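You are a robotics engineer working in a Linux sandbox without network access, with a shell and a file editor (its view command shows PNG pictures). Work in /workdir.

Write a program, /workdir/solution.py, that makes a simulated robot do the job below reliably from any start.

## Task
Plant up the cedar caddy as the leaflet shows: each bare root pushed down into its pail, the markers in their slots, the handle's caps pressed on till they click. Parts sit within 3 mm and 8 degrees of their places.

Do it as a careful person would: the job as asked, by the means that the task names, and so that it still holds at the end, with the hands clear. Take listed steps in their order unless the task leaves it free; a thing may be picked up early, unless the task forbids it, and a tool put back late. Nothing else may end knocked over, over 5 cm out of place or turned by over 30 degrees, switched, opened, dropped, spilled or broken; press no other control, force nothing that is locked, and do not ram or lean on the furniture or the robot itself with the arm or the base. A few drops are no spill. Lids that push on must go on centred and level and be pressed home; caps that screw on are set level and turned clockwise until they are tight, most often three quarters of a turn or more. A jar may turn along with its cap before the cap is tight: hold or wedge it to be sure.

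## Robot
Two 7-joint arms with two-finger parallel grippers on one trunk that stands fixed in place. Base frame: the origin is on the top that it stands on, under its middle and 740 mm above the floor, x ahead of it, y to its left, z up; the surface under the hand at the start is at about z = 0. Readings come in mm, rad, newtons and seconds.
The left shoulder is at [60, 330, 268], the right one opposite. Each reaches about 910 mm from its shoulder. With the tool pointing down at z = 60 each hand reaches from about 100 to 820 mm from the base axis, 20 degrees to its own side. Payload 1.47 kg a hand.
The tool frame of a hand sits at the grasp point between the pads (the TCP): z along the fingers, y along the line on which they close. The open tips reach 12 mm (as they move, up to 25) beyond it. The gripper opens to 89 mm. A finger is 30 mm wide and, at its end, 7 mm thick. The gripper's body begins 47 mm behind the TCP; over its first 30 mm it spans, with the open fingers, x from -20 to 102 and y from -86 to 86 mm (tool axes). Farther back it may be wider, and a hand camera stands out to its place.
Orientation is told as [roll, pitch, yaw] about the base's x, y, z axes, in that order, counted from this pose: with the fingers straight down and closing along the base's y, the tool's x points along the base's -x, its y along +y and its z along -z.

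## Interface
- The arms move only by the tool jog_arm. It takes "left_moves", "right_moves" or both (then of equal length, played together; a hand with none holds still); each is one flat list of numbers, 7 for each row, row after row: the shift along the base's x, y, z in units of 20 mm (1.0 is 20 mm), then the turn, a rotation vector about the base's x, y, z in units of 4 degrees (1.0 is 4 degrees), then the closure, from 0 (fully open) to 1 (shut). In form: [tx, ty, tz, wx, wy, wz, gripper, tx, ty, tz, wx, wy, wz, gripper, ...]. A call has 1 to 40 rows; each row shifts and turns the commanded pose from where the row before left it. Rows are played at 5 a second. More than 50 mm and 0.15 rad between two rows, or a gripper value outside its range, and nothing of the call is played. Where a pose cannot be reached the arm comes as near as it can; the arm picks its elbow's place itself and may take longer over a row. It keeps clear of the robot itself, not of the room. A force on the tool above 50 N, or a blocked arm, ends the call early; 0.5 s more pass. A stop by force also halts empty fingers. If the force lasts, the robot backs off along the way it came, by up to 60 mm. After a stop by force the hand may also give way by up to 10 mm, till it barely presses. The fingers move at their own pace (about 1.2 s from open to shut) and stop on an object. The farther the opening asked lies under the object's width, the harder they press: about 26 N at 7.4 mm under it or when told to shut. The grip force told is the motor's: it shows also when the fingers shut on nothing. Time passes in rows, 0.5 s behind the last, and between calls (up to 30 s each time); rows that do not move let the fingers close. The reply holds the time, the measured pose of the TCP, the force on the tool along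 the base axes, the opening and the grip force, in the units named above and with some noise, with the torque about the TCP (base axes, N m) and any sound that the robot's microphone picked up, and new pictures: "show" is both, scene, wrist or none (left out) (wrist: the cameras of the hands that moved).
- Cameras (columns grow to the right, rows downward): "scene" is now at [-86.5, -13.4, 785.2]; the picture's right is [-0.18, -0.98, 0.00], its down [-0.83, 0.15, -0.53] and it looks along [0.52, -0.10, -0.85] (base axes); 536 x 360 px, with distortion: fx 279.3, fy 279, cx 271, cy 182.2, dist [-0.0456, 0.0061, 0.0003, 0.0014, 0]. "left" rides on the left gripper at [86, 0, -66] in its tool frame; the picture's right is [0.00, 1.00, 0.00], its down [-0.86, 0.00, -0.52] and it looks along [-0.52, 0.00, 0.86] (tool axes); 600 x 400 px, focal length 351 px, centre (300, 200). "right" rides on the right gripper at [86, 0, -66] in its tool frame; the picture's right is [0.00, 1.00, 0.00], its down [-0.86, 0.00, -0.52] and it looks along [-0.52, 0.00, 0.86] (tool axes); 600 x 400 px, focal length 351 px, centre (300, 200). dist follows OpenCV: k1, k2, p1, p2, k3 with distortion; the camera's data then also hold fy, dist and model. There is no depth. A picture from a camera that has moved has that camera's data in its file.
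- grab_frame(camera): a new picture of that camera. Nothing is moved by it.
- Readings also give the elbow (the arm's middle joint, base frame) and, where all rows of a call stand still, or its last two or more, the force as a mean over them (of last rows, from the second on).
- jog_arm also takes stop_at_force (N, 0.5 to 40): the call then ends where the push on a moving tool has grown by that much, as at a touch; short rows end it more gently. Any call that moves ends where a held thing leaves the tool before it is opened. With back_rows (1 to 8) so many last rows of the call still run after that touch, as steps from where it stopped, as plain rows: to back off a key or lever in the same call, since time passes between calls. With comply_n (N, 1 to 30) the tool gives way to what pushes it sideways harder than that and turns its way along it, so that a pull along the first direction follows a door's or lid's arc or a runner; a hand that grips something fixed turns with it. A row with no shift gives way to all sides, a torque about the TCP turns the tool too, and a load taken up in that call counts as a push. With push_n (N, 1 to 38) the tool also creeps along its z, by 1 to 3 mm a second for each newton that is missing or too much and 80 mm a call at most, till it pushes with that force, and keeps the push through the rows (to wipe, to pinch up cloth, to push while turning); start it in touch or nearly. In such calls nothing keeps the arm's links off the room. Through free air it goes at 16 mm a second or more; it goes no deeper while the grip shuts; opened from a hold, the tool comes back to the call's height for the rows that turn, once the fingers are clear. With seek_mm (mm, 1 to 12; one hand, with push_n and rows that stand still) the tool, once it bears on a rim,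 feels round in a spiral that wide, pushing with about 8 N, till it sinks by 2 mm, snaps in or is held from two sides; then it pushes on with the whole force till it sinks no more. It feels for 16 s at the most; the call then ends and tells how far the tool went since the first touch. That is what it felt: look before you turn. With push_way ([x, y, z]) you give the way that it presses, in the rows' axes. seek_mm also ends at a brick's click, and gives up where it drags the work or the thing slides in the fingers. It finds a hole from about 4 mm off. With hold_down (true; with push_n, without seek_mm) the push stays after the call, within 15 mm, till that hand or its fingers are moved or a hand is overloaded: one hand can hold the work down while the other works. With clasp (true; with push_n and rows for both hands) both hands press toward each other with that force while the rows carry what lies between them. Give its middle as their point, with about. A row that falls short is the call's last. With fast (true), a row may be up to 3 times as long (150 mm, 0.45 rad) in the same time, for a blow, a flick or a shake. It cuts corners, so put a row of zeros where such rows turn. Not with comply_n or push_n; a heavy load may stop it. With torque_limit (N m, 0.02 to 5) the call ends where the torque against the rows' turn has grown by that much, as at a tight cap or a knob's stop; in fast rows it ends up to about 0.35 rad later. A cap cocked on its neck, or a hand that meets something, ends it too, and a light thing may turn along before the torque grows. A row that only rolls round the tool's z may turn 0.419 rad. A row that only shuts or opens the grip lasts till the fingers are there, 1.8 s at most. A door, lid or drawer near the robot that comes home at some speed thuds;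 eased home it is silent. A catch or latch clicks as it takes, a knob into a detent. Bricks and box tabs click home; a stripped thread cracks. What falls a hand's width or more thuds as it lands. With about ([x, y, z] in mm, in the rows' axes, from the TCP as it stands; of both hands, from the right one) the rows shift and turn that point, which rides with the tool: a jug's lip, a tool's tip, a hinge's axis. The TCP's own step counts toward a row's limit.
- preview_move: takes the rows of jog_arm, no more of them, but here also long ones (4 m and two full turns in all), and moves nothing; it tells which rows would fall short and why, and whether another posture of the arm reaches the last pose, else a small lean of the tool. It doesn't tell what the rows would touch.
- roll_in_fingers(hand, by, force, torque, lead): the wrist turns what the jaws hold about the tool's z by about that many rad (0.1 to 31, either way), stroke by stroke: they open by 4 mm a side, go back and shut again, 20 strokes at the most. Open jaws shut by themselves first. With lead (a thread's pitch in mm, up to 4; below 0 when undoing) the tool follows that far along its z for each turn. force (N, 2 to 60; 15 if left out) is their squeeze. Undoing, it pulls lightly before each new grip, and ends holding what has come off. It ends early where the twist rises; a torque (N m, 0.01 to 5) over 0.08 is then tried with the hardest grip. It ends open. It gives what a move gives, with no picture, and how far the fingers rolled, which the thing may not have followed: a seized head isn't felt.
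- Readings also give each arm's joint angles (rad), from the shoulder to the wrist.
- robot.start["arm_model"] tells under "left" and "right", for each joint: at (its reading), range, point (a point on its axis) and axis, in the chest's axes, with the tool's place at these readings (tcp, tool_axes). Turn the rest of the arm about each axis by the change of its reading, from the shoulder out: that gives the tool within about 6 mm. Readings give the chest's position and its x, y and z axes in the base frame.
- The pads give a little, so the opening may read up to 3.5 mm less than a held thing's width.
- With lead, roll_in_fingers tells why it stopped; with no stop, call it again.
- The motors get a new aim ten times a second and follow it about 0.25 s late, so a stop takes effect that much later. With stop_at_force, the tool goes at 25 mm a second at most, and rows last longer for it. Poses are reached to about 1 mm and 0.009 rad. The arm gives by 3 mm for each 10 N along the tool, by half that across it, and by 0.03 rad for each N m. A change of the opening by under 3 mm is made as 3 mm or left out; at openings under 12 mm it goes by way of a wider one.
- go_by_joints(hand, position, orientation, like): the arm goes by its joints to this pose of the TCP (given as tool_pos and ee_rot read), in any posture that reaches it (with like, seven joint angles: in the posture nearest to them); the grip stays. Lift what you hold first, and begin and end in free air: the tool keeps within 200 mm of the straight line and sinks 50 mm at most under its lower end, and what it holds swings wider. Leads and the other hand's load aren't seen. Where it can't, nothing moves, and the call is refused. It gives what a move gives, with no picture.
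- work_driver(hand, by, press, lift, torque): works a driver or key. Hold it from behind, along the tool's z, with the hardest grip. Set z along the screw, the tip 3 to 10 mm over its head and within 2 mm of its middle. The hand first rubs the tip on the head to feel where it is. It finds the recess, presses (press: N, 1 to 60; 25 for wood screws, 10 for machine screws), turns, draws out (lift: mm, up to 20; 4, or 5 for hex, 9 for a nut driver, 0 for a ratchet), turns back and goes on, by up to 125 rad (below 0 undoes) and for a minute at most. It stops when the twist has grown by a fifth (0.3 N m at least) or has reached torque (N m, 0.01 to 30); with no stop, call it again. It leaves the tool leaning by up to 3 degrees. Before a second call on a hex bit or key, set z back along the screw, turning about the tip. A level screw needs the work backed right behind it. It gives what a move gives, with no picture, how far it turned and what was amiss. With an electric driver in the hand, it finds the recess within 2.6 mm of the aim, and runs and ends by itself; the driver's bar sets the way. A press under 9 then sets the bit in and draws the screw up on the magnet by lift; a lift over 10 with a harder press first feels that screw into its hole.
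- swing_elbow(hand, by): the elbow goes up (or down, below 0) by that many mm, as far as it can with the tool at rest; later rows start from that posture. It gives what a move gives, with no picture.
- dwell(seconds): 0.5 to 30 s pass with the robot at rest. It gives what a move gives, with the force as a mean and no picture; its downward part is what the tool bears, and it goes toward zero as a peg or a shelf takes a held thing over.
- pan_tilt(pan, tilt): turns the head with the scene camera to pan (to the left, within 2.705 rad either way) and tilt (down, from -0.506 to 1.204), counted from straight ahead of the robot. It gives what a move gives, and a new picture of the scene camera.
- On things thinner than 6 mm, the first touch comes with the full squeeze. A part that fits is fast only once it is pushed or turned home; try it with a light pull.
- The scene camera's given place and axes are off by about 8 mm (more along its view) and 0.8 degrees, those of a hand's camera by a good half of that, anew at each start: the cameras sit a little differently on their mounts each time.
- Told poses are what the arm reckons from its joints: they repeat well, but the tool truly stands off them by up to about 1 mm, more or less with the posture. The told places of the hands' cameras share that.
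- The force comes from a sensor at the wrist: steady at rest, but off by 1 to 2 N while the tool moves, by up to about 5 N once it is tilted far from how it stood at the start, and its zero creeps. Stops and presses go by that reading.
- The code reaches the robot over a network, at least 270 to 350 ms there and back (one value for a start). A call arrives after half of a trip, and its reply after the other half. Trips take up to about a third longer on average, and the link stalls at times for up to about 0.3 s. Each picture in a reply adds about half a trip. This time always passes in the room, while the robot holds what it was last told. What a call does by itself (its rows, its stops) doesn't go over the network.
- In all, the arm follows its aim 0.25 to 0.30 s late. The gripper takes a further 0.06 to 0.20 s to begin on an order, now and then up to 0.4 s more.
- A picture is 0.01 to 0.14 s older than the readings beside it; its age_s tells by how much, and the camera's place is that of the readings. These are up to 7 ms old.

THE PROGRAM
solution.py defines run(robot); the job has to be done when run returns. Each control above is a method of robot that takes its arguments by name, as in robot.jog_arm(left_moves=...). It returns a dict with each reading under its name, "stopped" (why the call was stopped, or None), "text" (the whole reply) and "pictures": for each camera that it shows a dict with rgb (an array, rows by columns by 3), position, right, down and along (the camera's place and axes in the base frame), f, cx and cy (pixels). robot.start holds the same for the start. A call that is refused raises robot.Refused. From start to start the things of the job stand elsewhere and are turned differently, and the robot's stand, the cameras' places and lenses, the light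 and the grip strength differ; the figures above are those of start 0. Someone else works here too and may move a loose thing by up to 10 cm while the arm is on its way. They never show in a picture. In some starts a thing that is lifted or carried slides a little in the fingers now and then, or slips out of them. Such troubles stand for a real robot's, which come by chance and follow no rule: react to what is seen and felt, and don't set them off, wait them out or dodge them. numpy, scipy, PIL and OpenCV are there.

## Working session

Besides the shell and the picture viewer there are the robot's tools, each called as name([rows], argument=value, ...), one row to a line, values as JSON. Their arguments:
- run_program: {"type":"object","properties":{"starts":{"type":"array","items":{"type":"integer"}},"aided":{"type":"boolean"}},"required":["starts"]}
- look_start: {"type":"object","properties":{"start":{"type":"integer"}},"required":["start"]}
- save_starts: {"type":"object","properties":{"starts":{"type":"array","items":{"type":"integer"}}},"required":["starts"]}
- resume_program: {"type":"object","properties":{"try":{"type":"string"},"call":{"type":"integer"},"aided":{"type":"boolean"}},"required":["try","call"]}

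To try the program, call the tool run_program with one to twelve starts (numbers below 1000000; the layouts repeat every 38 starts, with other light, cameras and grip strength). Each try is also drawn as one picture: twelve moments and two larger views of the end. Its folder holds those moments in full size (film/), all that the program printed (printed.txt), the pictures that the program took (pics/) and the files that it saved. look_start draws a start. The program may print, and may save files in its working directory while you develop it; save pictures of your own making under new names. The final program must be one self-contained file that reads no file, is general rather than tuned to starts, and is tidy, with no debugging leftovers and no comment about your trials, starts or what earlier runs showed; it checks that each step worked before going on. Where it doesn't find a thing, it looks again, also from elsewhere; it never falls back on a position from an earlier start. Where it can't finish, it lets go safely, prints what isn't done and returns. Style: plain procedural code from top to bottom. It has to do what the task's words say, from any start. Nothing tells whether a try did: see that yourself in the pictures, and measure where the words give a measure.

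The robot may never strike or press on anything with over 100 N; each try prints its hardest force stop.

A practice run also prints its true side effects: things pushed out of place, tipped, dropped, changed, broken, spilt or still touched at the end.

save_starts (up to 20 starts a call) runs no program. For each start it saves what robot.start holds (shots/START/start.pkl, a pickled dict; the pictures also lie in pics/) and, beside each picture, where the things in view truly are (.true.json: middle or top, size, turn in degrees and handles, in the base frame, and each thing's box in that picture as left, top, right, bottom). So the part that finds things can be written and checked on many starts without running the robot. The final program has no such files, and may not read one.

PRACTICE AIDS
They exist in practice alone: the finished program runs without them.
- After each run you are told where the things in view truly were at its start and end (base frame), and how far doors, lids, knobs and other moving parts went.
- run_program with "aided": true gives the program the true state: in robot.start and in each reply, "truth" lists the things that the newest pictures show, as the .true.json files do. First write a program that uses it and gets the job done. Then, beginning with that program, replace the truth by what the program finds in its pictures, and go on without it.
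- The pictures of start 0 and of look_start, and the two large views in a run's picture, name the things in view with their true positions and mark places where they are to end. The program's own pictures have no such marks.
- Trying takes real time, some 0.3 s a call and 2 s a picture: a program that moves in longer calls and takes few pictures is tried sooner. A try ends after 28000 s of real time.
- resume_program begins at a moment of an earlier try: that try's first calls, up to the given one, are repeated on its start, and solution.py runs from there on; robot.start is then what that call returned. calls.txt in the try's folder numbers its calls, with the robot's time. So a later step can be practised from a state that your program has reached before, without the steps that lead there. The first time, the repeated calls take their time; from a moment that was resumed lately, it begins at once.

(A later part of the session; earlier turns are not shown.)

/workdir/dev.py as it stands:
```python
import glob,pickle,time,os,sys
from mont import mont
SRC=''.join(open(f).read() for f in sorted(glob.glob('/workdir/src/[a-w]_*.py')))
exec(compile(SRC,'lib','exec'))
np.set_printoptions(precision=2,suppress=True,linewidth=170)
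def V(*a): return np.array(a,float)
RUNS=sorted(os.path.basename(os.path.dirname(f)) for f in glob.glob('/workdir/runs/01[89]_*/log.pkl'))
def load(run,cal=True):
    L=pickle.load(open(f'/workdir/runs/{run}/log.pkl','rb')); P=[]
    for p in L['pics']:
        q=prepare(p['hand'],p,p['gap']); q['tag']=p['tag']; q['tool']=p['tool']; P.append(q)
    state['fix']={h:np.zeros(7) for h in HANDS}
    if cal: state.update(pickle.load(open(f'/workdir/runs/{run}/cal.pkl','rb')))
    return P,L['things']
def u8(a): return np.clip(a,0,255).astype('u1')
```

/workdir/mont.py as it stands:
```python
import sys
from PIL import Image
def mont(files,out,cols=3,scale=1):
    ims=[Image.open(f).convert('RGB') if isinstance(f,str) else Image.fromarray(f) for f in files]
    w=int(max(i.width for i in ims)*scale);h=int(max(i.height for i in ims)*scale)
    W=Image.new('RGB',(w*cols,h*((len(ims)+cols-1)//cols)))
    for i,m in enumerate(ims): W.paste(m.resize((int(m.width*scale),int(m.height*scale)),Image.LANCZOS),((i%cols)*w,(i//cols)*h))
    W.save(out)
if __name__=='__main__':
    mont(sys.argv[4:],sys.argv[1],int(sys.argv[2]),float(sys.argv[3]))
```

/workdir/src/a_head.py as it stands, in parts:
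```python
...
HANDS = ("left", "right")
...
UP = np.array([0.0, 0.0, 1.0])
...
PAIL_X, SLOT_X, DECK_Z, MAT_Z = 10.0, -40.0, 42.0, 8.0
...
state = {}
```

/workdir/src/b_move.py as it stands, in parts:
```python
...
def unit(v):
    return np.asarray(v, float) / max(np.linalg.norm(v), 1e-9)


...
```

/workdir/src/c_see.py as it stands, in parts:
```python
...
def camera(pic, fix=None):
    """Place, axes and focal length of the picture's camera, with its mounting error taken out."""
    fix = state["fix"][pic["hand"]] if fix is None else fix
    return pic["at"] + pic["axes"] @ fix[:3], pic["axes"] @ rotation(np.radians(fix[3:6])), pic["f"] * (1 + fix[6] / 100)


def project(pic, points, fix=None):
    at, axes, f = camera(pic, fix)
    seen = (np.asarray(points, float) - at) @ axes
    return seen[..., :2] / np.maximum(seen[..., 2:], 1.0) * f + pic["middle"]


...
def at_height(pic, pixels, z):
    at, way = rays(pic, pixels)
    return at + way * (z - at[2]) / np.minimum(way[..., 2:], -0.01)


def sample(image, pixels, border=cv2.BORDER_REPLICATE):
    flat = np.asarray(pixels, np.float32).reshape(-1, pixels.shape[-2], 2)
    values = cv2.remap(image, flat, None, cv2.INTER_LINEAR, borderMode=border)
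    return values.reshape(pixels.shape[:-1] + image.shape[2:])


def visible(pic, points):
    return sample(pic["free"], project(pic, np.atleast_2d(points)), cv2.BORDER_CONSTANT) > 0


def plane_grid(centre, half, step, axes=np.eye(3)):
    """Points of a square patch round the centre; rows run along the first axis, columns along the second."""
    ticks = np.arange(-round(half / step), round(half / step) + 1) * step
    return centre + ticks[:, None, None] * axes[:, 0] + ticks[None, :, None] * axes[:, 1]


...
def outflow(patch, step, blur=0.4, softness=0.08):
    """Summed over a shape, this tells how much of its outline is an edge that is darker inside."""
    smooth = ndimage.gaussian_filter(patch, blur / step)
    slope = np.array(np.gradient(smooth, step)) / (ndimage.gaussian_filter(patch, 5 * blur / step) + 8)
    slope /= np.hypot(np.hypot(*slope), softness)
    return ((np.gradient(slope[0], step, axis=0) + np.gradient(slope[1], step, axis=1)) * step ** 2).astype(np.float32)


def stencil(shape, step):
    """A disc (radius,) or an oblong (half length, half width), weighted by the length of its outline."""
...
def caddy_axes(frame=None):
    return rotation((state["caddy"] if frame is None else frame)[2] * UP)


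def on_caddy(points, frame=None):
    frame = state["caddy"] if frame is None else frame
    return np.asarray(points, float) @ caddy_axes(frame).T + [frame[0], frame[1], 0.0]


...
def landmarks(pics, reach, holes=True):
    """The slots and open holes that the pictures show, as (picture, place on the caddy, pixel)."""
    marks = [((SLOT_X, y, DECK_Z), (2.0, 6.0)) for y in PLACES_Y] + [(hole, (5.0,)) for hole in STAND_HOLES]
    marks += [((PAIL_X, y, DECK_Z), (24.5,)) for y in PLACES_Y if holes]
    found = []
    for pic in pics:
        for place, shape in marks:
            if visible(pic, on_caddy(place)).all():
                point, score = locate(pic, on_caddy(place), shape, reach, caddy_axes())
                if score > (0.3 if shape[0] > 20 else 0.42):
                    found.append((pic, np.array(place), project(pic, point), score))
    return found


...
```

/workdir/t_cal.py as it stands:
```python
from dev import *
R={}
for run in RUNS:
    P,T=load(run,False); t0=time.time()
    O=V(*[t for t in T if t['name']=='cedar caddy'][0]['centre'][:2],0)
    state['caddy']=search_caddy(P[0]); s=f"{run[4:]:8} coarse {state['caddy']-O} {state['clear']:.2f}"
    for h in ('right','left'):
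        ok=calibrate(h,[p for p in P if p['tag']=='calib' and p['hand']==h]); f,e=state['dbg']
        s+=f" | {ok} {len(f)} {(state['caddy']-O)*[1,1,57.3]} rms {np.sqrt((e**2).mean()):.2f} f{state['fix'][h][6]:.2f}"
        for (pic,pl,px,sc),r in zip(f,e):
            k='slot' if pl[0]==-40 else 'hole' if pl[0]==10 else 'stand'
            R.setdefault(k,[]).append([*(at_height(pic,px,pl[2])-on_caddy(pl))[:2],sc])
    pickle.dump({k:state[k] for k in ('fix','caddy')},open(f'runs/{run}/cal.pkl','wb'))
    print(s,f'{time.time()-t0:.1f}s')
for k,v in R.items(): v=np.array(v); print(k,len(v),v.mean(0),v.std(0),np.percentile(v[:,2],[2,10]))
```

```bash
cd /workdir; sed -i 's/if score > (0.3 if shape\[0\] > 20 else 0.42):/if score > 0.6:/' src/c_see.py; sed -i "s/p\['tag'\]=='calib' and/(p['tag'] in('calib','survey','overview') or p['tag'][0]=='peg') and/" t_cal.py; python t_cal.py
```

```text
start2   coarse [-3.88 -1.89  0.  ] 0.85 | True 60 [-1.39  0.06  0.04] rms 0.15 f0.29 | True 54 [-1.35 -0.05  0.02] rms 0.18 f0.08 3.6s
start32  coarse [-0.67  3.13  0.  ] 0.68 | True 67 [ 0.65 -0.76 -0.1 ] rms 0.17 f0.23 | True 51 [ 0.33 -0.14  0.06] rms 0.21 f0.40 3.8s
start8   coarse [ 3.12 -2.91  0.  ] 0.70 | True 64 [0.98 0.64 0.03] rms 0.25 f0.40 | True 46 [0.45 0.64 0.06] rms 0.18 f-0.13 3.9s
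start10  coarse [-3.06  4.19  0.  ] 0.88 | True 74 [ 0.03  0.97 -0.04] rms 0.21 f0.07 | True 52 [0.24 0.68 0.04] rms 0.22 f0.13 4.0s
start22  coarse [-0.65  1.88  0.  ] 0.89 | True 72 [ 0.06 -0.79  0.06] rms 0.20 f0.17 | True 51 [ 0.57 -0.25  0.03] rms 0.19 f-0.25 4.0s
start24  coarse [1.45 3.63 0.  ] 0.88 | True 72 [ 0.01 -0.07  0.07] rms 0.16 f0.04 | True 53 [ 0.26 -0.19  0.02] rms 0.20 f-0.00 4.0s
start25  coarse [1.99 1.85 0.  ] 0.64 | True 82 [-0.64  0.17  0.01] rms 0.22 f0.20 | True 47 [-0.04 -0.07 -0.03] rms 0.23 f0.37 4.0s
start26  coarse [0.06 0.15 0.  ] 0.87 | True 77 [-0.12  1.17  0.09] rms 0.17 f0.25 | True 56 [0.3  0.13 0.04] rms 0.14 f0.34 4.1s
start29  coarse [7.69 5.74 0.  ] 0.86 | True 73 [0.99 3.   0.06] rms 0.40 f0.35 | True 52 [ 0.08  0.21 -0.02] rms 0.21 f-0.66 3.9s
start3   coarse [-1.89  2.17  0.  ] 0.86 | True 71 [-0.77 -1.14 -0.07] rms 0.22 f0.10 | True 54 [-0.67 -0.56  0.09] rms 0.24 f0.22 3.8s
start35  coarse [4.05 1.71 0.  ] 0.86 | True 76 [-0.33  0.5   0.15] rms 0.25 f0.28 | True 54 [ 0.1   0.2  -0.02] rms 0.21 f0.48 3.8s
start37  coarse [ 0.62 -5.44  0.  ] 0.86 | True 72 [ 0.57  0.06 -0.04] rms 0.18 f-0.14 | True 63 [0.01 0.39 0.04] rms 0.19 f0.83 3.8s
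start7   coarse [ 2.88 -4.65  0.03] 0.86 | True 80 [-0.93  0.61 -0.  ] rms 0.20 f0.19 | True 48 [-0.32  0.47  0.01] rms 0.37 f0.25 3.8s
slot 765 [-0.    0.02  0.88] [0.16 0.17 0.04] [0.77 0.84]
stand 224 [ 0.03 -0.06  0.91] [0.22 0.33 0.05] [0.77 0.86]
hole 632 [-0.   -0.02  0.78] [0.19 0.24 0.04] [0.68 0.72]
```

```bash
cd /workdir
cat > t_crops.py <<'E'
from dev import *
ims=[]
for run in RUNS:
    P,T=load(run); row=[]
    for n in ('pale ros','blue ros','red ros','pink ros','wooden cap','green pail','yellow pail','white pail','blue pail'):
        c=[p for p in P if p['tag'][0]=='close' and n in p['tag'][1]]
        for p in c[2::3]:
            uv=project(p,p['tag'][2]); r=26 if 'cap' in n else 40 if 'ros' in n else 52
            row.append(cv2.resize(cv2.getRectSubPix(u8(p['rgb']),(2*r,2*r),tuple(map(float,uv))),(112,112),interpolation=cv2.INTER_CUBIC))
    ims+=row
mont(ims,'pics/m0.png',10)
E
python t_crops.py
```

```text
(no output)
```

View /workdir/pics/m0.png

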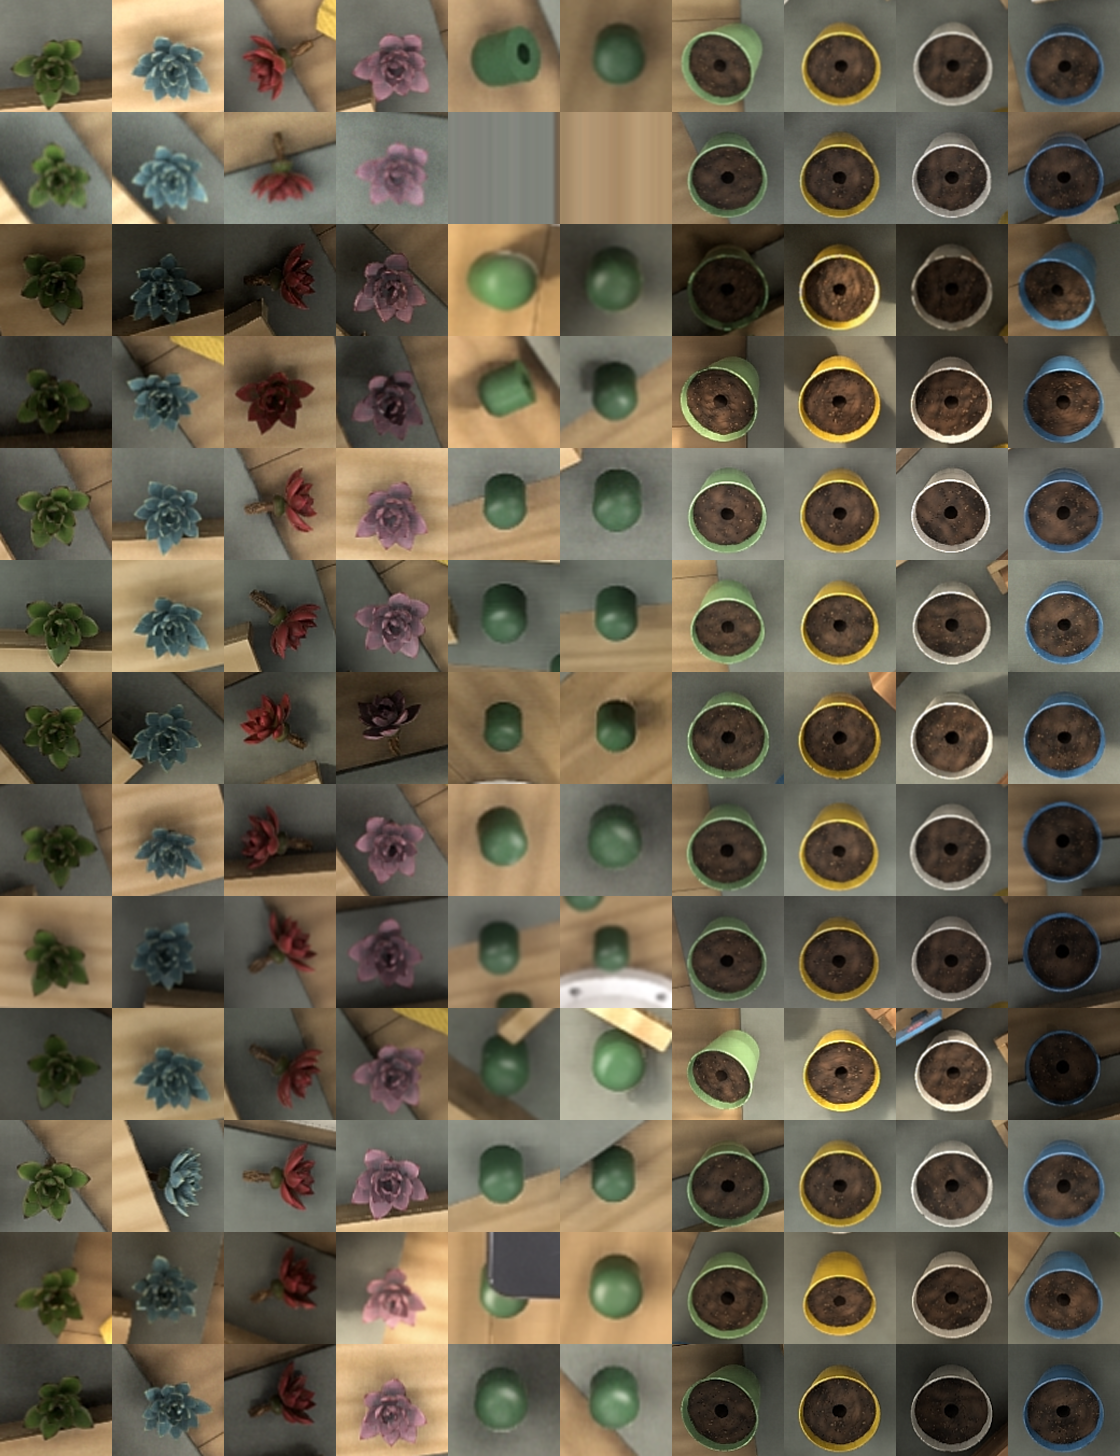

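```bash
cd /workdir; cat > t_col.py <<'E'
from dev import *
rng=np.random.default_rng(0); D={}; 
def chroma(c): c=c+4; return np.log(c[...,[0,2]]/c[...,[1]])
for run in RUNS:
    P,T=load(run); W={}
    for h in HANDS:
        ms=[]
        for p in P:
            if p['hand']==h and p['tag']=='calib':
                g=on_caddy([[x,y,8] for x in (-85,-75,75,85,140) for y in range(-140,100,8)]); g=g[visible(p,g)]
                ms.append(np.median(chroma(sample(p['rgb'],project(p,g))),0))
        W[h]=np.median(ms,0)
    print(run,W['left'],W['right'],np.std(ms,0))
    def add(k,p,g):
        g=g[visible(p,g)]
        if len(g):
            c=sample(cv2.GaussianBlur(p['rgb'],(0,0),.8),project(p,g)); D.setdefault(k,[]).append(np.c_[chroma(c)-W[p['hand']],c.mean(1)])
    a=rng.uniform(0,6.28,40); ring=np.c_[np.cos(a),np.sin(a),0*a]; r=np.sqrt(rng.uniform(0,1,(40,1)))
    for p in P:
        if p['tag'][0]=='close':
            n,c=p['tag'][1],V(*p['tag'][2]); t=[t for t in T if t['name']==n and t['centre']==p['tag'][2]][0]
            if t['tilt']>5: continue
            if 'ros' in n: add(n[10:],p,c+UP*14+ring*r*13)
            if 'cap' in n: add('cap',p,c+ring*r*8)
            if 'pail' in n: add(n[6:],p,c+UP*25+ring*26.6); add('soil',p,c+UP*19+ring[:10]*14)
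        if p['tag']=='survey':
            add('mat',p,on_caddy(np.c_[rng.uniform(-90,-65,40),rng.uniform(-140,140,40),8+0*a])); add('caddy',p,on_caddy(np.c_[rng.uniform(-30,-22,20),rng.uniform(-120,120,20),42+0*a[:20]]))
            add('table',p,on_caddy(np.c_[rng.uniform(200,330,40),rng.uniform(250,420,40)*rng.choice([-1,1],40),0*a])); add('stand',p,on_caddy(np.c_[rng.uniform(0,20,20),rng.uniform(-340,-200,20),36+0*a[:20]]))
            add('shirt',p,on_caddy(np.c_[rng.uniform(-200,-100,20),rng.uniform(-700,-560,20),0*a[:20]]))
im=np.full((900,1100,3),255,'u1')
col={'pale rosette':(120,160,0),'blue rosette':(0,180,200),'red rosette':(220,0,0),'pink rosette':(255,100,220),'cap':(0,90,40),'green pail':(0,255,0),'yellow pail':(230,200,0),'white pail':(0,0,0),'blue pail':(0,0,255),'soil':(90,50,20),'mat':(150,150,150),'caddy':(255,120,0),'table':(200,160,110),'stand':(240,220,160),'shirt':(255,255,0)}
f=lambda a,b:(int(450+a*450),int(300-b*450))
for v in np.arange(-1.4,1.5,.2):
    cv2.line(im,f(v,-2),f(v,2),(225,225,225));cv2.line(im,f(-2,v),f(2,v),(225,225,225)); cv2.putText(im,'%.1f'%v,(f(v,0)[0],12),0,.4,(0,0,0)); cv2.putText(im,'%.1f'%v,(0,f(0,v)[1]),0,.4,(0,0,0))
for k,v in D.items():
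    v=np.concatenate(v); print(k,np.percentile(v,[5,50,95],axis=0).T.ravel())
    for q in v[rng.permutation(len(v))[:900]]: cv2.circle(im,f(*q[:2]),1,col[k],-1)
mont([im],'pics/m0.png',1)
E
python t_col.py
```

```text
018_start2 [-0.01 -0.1 ] [-0.   -0.09] [0. 0.]
018_start32 [-0.02 -0.06] [-0.05 -0.07] [0. 0.]
018_start8 [ 0.04 -0.19] [ 0.01 -0.14] [0. 0.]
019_start10 [ 0.05 -0.14] [ 0.03 -0.11] [0. 0.]
019_start22 [ 0.   -0.08] [-0.01 -0.09] [0. 0.]
019_start24 [-0.01 -0.12] [-0.04 -0.1 ] [0. 0.]
019_start25 [ 0.02 -0.14] [ 0.02 -0.15] [0. 0.]
019_start26 [-0.02 -0.09] [ 0.01 -0.09] [0. 0.]
019_start29 [-0.   -0.07] [ 0.   -0.08] [0. 0.]
019_start3 [ 0.  -0.1] [-0.   -0.11] [0. 0.]
019_start35 [-0.02 -0.09] [-0.02 -0.09] [0. 0.]
019_start37 [ 0.04 -0.15] [ 0.05 -0.16] [0. 0.]
019_start7 [-0.01 -0.11] [ 0.02 -0.1 ] [0. 0.]
mat [ -0.01   0.     0.03  -0.02   0.     0.02  58.98  95.82 135.3 ]
caddy [  0.27   0.3    0.34  -0.32  -0.25  -0.22  92.86 139.5  177.73]
table [  0.17   0.21   0.23  -0.26  -0.22  -0.18  51.48  88.76 136.54]
stand [  0.14   0.17   0.2   -0.25  -0.19  -0.16 111.47 163.82 210.49]
shirt [ -0.05   0.16   0.19  -0.61  -0.56  -0.08 139.94 190.53 236.84]
pale rosette [-0.3  -0.13  0.03 -0.94 -0.6  -0.27 16.1  38.99 75.86]
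blue rosette [ -0.32  -0.23  -0.14  -0.     0.07   0.12  30.08  62.15 109.32]
pink rosette [  0.21   0.3    0.37   0.13   0.16   0.19  37.58  79.07 128.41]
yellow pail [  0.04   0.15   0.21  -0.99  -0.6   -0.3   85.01 134.45 185.57]
soil [ 0.2   0.24  0.28 -0.18 -0.11 -0.07 29.58 58.19 82.81]
white pail [  0.     0.05   0.09  -0.02   0.02   0.07  86.62 160.72 225.35]
blue pail [ -0.43  -0.28  -0.1    0.2    0.29   0.38  61.24 100.7  138.62]
cap [ -0.32  -0.25  -0.14  -0.27  -0.18  -0.08  50.56  89.51 134.44]
green pail [ -0.21  -0.14  -0.05  -0.29  -0.21  -0.13  52.55 116.16 165.28]
red rosette [ 0.41  0.81  1.05 -0.51 -0.19  0.04  9.55 25.05 46.96]
```

View /workdir/pics/m0.png

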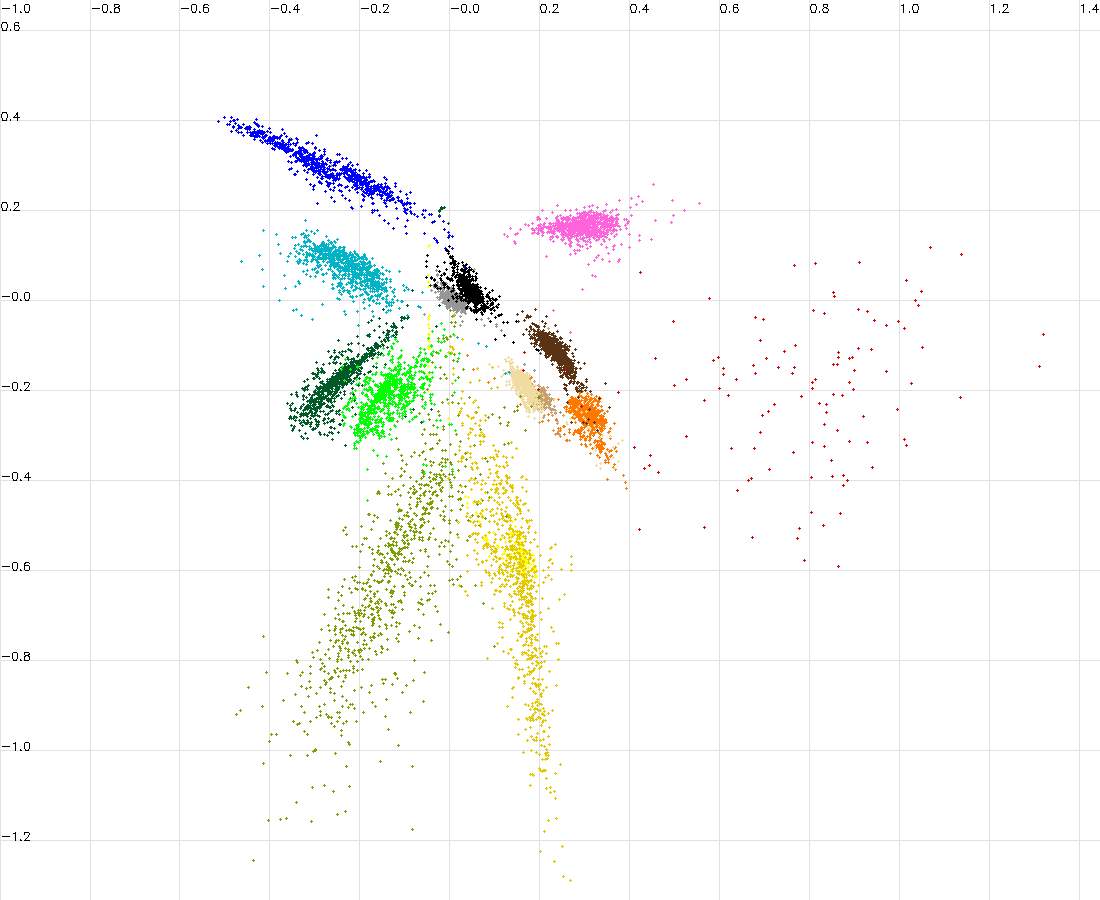

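```bash
cd /workdir; cat > src/d_find.py <<'E'


# ---------------------------------------------------------------- finding the loose parts

# Hue (degrees, from and to) and least strength of a colour, measured against the grey of the board.
HUES = {"pale": (-122, -91, 0.24), "blue": (148, 195, 0.12), "red": (-24, 9, 0.42), "pink": (9, 55, 0.17),
        "cap": (-172, -122, 0.13), "soil": (-37, -10, 0.15), "collar": (-105, -62, 0.3)}
RIM_TINTS = {"green": (-0.10, -0.20), "yellow": (0.14, -0.52), "white": (0.07, 0.0), "blue": (-0.20, 0.22)}


def tint(rgb):
    return np.log((rgb[..., [0, 2]] + 4) / (rgb[..., [1]] + 4))


def learn_grey(hand, pics):
    points = on_caddy([[x, y, MAT_Z] for x in (-85, -75, 75, 85, 140) for y in range(-140, 100, 8)])
    seen = [sample(pic["rgb"], project(pic, points))[visible(pic, points)] for pic in pics]
    state["grey"][hand] = np.median(tint(np.concatenate(seen)), 0)


def tints(pic):
    if "tint" not in pic:
        pic["tint"] = (tint(cv2.GaussianBlur(pic["rgb"], (0, 0), 0.8)) - state["grey"][pic["hand"]]).astype(np.float32)
    return pic["tint"]


def coloured(pic, name):
    start, end, least = HUES[name]
    a, b = tints(pic).transpose(2, 0, 1)
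    return (((np.degrees(np.arctan2(b, a)) - start) % 360 < end - start) & (np.hypot(a, b) > least) & (pic["free"] > 0)).astype(np.float32)


def caddy_local(point):
    return (np.asarray(point, float) - on_caddy(np.zeros(3))) @ caddy_axes()


def in_work_area(point):
    """On the table near the board, and not a print on the leaflet."""
    x, y, _ = caddy_local(point)
    return point[0] > -10 and x < (176 if abs(y) < 215 else 300) and abs(y) < 640


def blobs(pic, name, z):
    """Patches of one colour: place at that height, area in square mm, pixel, and whether it is seen whole."""
    mask = cv2.morphologyEx(coloured(pic, name), cv2.MORPH_OPEN, np.ones((3, 3)))
    labels, count = ndimage.label(ndimage.binary_fill_holes(cv2.morphologyEx(mask, cv2.MORPH_CLOSE, np.ones((3, 3)))))
    inner = cv2.erode(pic["free"], np.ones((5, 5)), borderValue=0)
    at, axes, f = camera(pic)
    found = []
    for label in np.flatnonzero(np.bincount(labels.ravel())[1:] > 30) + 1:
        rows, columns = np.nonzero(labels == label)
        pixel = np.array([columns.mean(), rows.mean()])
        point = at_height(pic, pixel, z)
        depth = (point - at) @ axes[:, 2]
        area = len(rows) * (depth / f) ** 2 * depth / np.linalg.norm(point - at)
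        found.append({"at": point, "area": area, "pixel": pixel, "whole": inner[rows, columns].all(), "mask": labels == label})
    return found


def ring(radius, axes=np.eye(3), count=48):
    angles = np.arange(count) * 2 * np.pi / count
    return radius * (np.cos(angles)[:, None] * axes[:, 0] + np.sin(angles)[:, None] * axes[:, 1])


def dark_spots(pic, z, radius, least):
    """Small round holes anywhere in the picture, as places at that height with their clearness."""
    grid = plane_grid(at_height(pic, pic["middle"], z), 400, 1.0)
    pixels = project(pic, grid)
    flow = outflow(sample(pic["rgb"], pixels).mean(2), 1.0, 0.8, 0.05) * visible(pic, grid)
    score = cv2.filter2D(flow, -1, stencil((radius,), 1.0))
    peaks = (score > least) & (score == ndimage.maximum_filter(score, 9))
    return [(point, value) for point, value in zip(grid[peaks], score[peaks]) if in_work_area(point)]


def rim_colour(pic, hole):
    """The nearest of the pails' colours to the brightest circle round a soil hole."""
    points = np.stack([hole + 6 * UP + ring(radius) for radius in np.arange(22, 31, 0.5)], 1)
    pixels = project(pic, points)
    best = (sample(pic["rgb"], pixels)[..., 1:].sum(2) * (1 - sample(coloured(pic, "soil"), pixels))).argmax(1)
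    seen = visible(pic, points)[np.arange(len(best)), best]
    if seen.sum() < 12:
        return None
    values = sample(tints(pic), pixels)[np.arange(len(best)), best][seen]
    wood = np.linalg.norm(values - (0.22, -0.21), axis=1) < 0.12
    names = list(RIM_TINTS)
    votes = np.linalg.norm(values[:, None] - np.array([RIM_TINTS[name] for name in names]), axis=2).argmin(1)
    tally = np.bincount(votes[~wood], minlength=4) * np.array([1, 1, 0.6, 1])
    return names[tally.argmax()] if tally.max() > 6 else None


def sight_pails(pic):
    soil, found = coloured(pic, "soil"), []
    for hole, clear in dark_spots(pic, 52.0, 4.2, 0.35):
        around = hole + np.concatenate([ring(radius, count=16) for radius in (9, 13, 17)])
        share = sample(soil, project(pic, around)).mean()
        middle = sample(pic["rgb"], project(pic, hole + ring(1.5, count=6))).mean()
        if share > 0.55 and middle < 0.7 * sample(pic["rgb"], project(pic, around)).mean():
            colour = rim_colour(pic, hole)
            if colour:
                found.append({"kind": "pail", "colour": colour, "at": hole, "weight": clear * share})
    return found


def sight_rosettes(pic):
    return [{"kind": "rosette", "colour": colour, "at": blob["at"], "weight": min(blob["area"] / 600, 1.0)}
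            for colour in ("pale", "blue", "red", "pink") for blob in blobs(pic, colour, 35.0)
            if 200 < blob["area"] < 1900 and in_work_area(blob["at"])]


def sight_caps(pic):
    return [{"kind": "cap", "colour": "cap", "at": blob["at"], "weight": min(blob["area"] / 350, 1.0)}
            for blob in blobs(pic, "cap", 15.0) if 130 < blob["area"] < 750 and in_work_area(blob["at"])]


def gather(pics, sight):
    """Merges what several pictures show into one list, the surest first."""
    groups = []
    for pic in pics:
        for seen in sight(pic):
            slant = np.linalg.norm(unit(seen["at"] - pic["at"])[:2])
            seen["weight"] *= 1.2 - slant
            near = [group for group in groups if group[0]["colour"] == seen["colour"]
                    and np.linalg.norm(group[0]["at"] - seen["at"]) < (20 if seen["kind"] == "cap" else 35)]
            if near:
                near[0].append(seen)
            else:
                groups.append([seen])
    merged = [dict(group[0], weight=sum(seen["weight"] for seen in group),
                   at=np.average([seen["at"] for seen in group], 0, [seen["weight"] ** 2 for seen in group])) for group in groups]
    return sorted(merged, key=lambda thing: -thing["weight"])


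def sight_bar(pics):
    """Two holes 300 mm apart with a pale batten between them."""
    holes = [(point, clear, pic) for pic in pics for point, clear in dark_spots(pic, 22.0, 4.5, 0.4)]
    best = (0.3, None)
    for i, (a, clear_a, pic_a) in enumerate(holes):
        for b, clear_b, pic_b in holes[:i]:
            if abs(np.linalg.norm(a - b) - 300) < 22:
                score = min(clear_a, clear_b, batten(pic_a, a, b), batten(pic_b, b, a)) + 0.2 * (clear_a + clear_b)
                if score > best[0] and min(batten(pic_a, a, b), batten(pic_b, b, a)) > 0.25:
                    best = score, {"kind": "bar", "colour": "bar", "at": (a + b) / 2, "ends": np.array([a, b]), "weight": score}
    return best[1]


def batten(pic, hole, toward):
    """How clearly a pale strip as wide as the bar runs from a hole toward a point."""
    way = unit(toward - hole)
    side = np.cross(UP, way)
    points = hole + np.arange(10, 130, 3.0)[:, None, None] * way + np.arange(-20, 20.1, 1.0)[:, None] * side
    seen = visible(pic, points).all(1)
    if seen.sum() < 8:
        return 0.0
    pixels = project(pic, points[seen])
    a, b = sample(tints(pic), pixels)[:, 16:25].mean(1).T
    wooden = np.mean((b < -0.01) & (a > -0.08) & (a < 0.3))
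    light = np.log(sample(pic["rgb"], pixels).mean(2) + 4)
    steps = np.tanh((light[:, 3:] - light[:, :-3]) / 0.15).mean(0)
    return wooden * min(steps[3:13].max(), -steps[-13:-3].min()) * np.exp(-np.abs(light[:, 16:25].std(1)).mean() / 0.15)
E
sed -i "s/    state\['fix'\]={h:np.zeros(7) for h in HANDS}/    state['fix']={h:np.zeros(7) for h in HANDS}; state['grey']={}/" dev.py
python - <<'E'
s=open('/workdir/dev.py').read()
s=s.replace("    return P,L['things']","    if cal:\n        for h in HANDS: learn_grey(h,[p for p in P if p['hand']==h and p['tag']=='calib'])\n    return P,L['things']")
open('/workdir/dev.py','w').write(s)
E
cat > t_find.py <<'E'
from dev import *
for run in RUNS:
    P,T=load(run); t0=time.time(); S=[p for p in P if p['tag'] in('survey','overview')]; out=[]
    F=gather(S,sight_pails)+gather(S,sight_rosettes)+gather(S,sight_caps); b=sight_bar(S); F+=[b] if b else []
    used=set()
    for t in T:
        n=t['name']; k=[k for k in('pail','rosette','wooden cap','handle bar') if k in n]
        if not k: continue
        m=[i for i,f in enumerate(F) if f['kind'] in n.split() and f['colour'] in n and np.linalg.norm(f['at'][:2]-t['centre'][:2])<28]
        used|=set(m[:1])
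        if not m: out.append(f'MISS {n} {t["centre"]}')
        elif F[m[0]]['weight']<.5: out.append(f'weak {n} {F[m[0]]["weight"]:.2f}')
    out+=[f"false {f['colour']} {f['kind']} {caddy_local(f['at'])[:2].round()} {f['weight']:.1f}" for i,f in enumerate(F) if i not in used]
    print(run[4:],f'{time.time()-t0:.1f}s','; '.join(out))
E
python t_find.py
```

```text
Still running in the background as job /tmp/bash_jobs.1000/adf80400c68f (pid 3627).
```

```bash
cat /tmp/bash_jobs.1000/adf80400c68f/stdout | tail -30; cat /tmp/bash_jobs.1000/adf80400c68f/stderr | tail; cat /tmp/bash_jobs.1000/adf80400c68f/rc 2>/dev/null; kill -- -$(cat /tmp/bash_jobs.1000/adf80400c68f/pid) 2>/dev/null; cd /workdir; ls; wc -l src/*
```

```text
ba0.py
cal0.npy
dat.py
dev.py
exlib.py
g.py
lay.py
mont.py
ov.py
pics
runs
shots
solution.py
src
start0
t_cal.py
t_col.py
t_crops.py
t_find.py
tab.py
vis.py
   21 src/a_head.py
  125 src/b_move.py
  161 src/c_see.py
  159 src/d_find.py
   48 src/x_collect.py
   15 src/x_dev.py
  529 total
```

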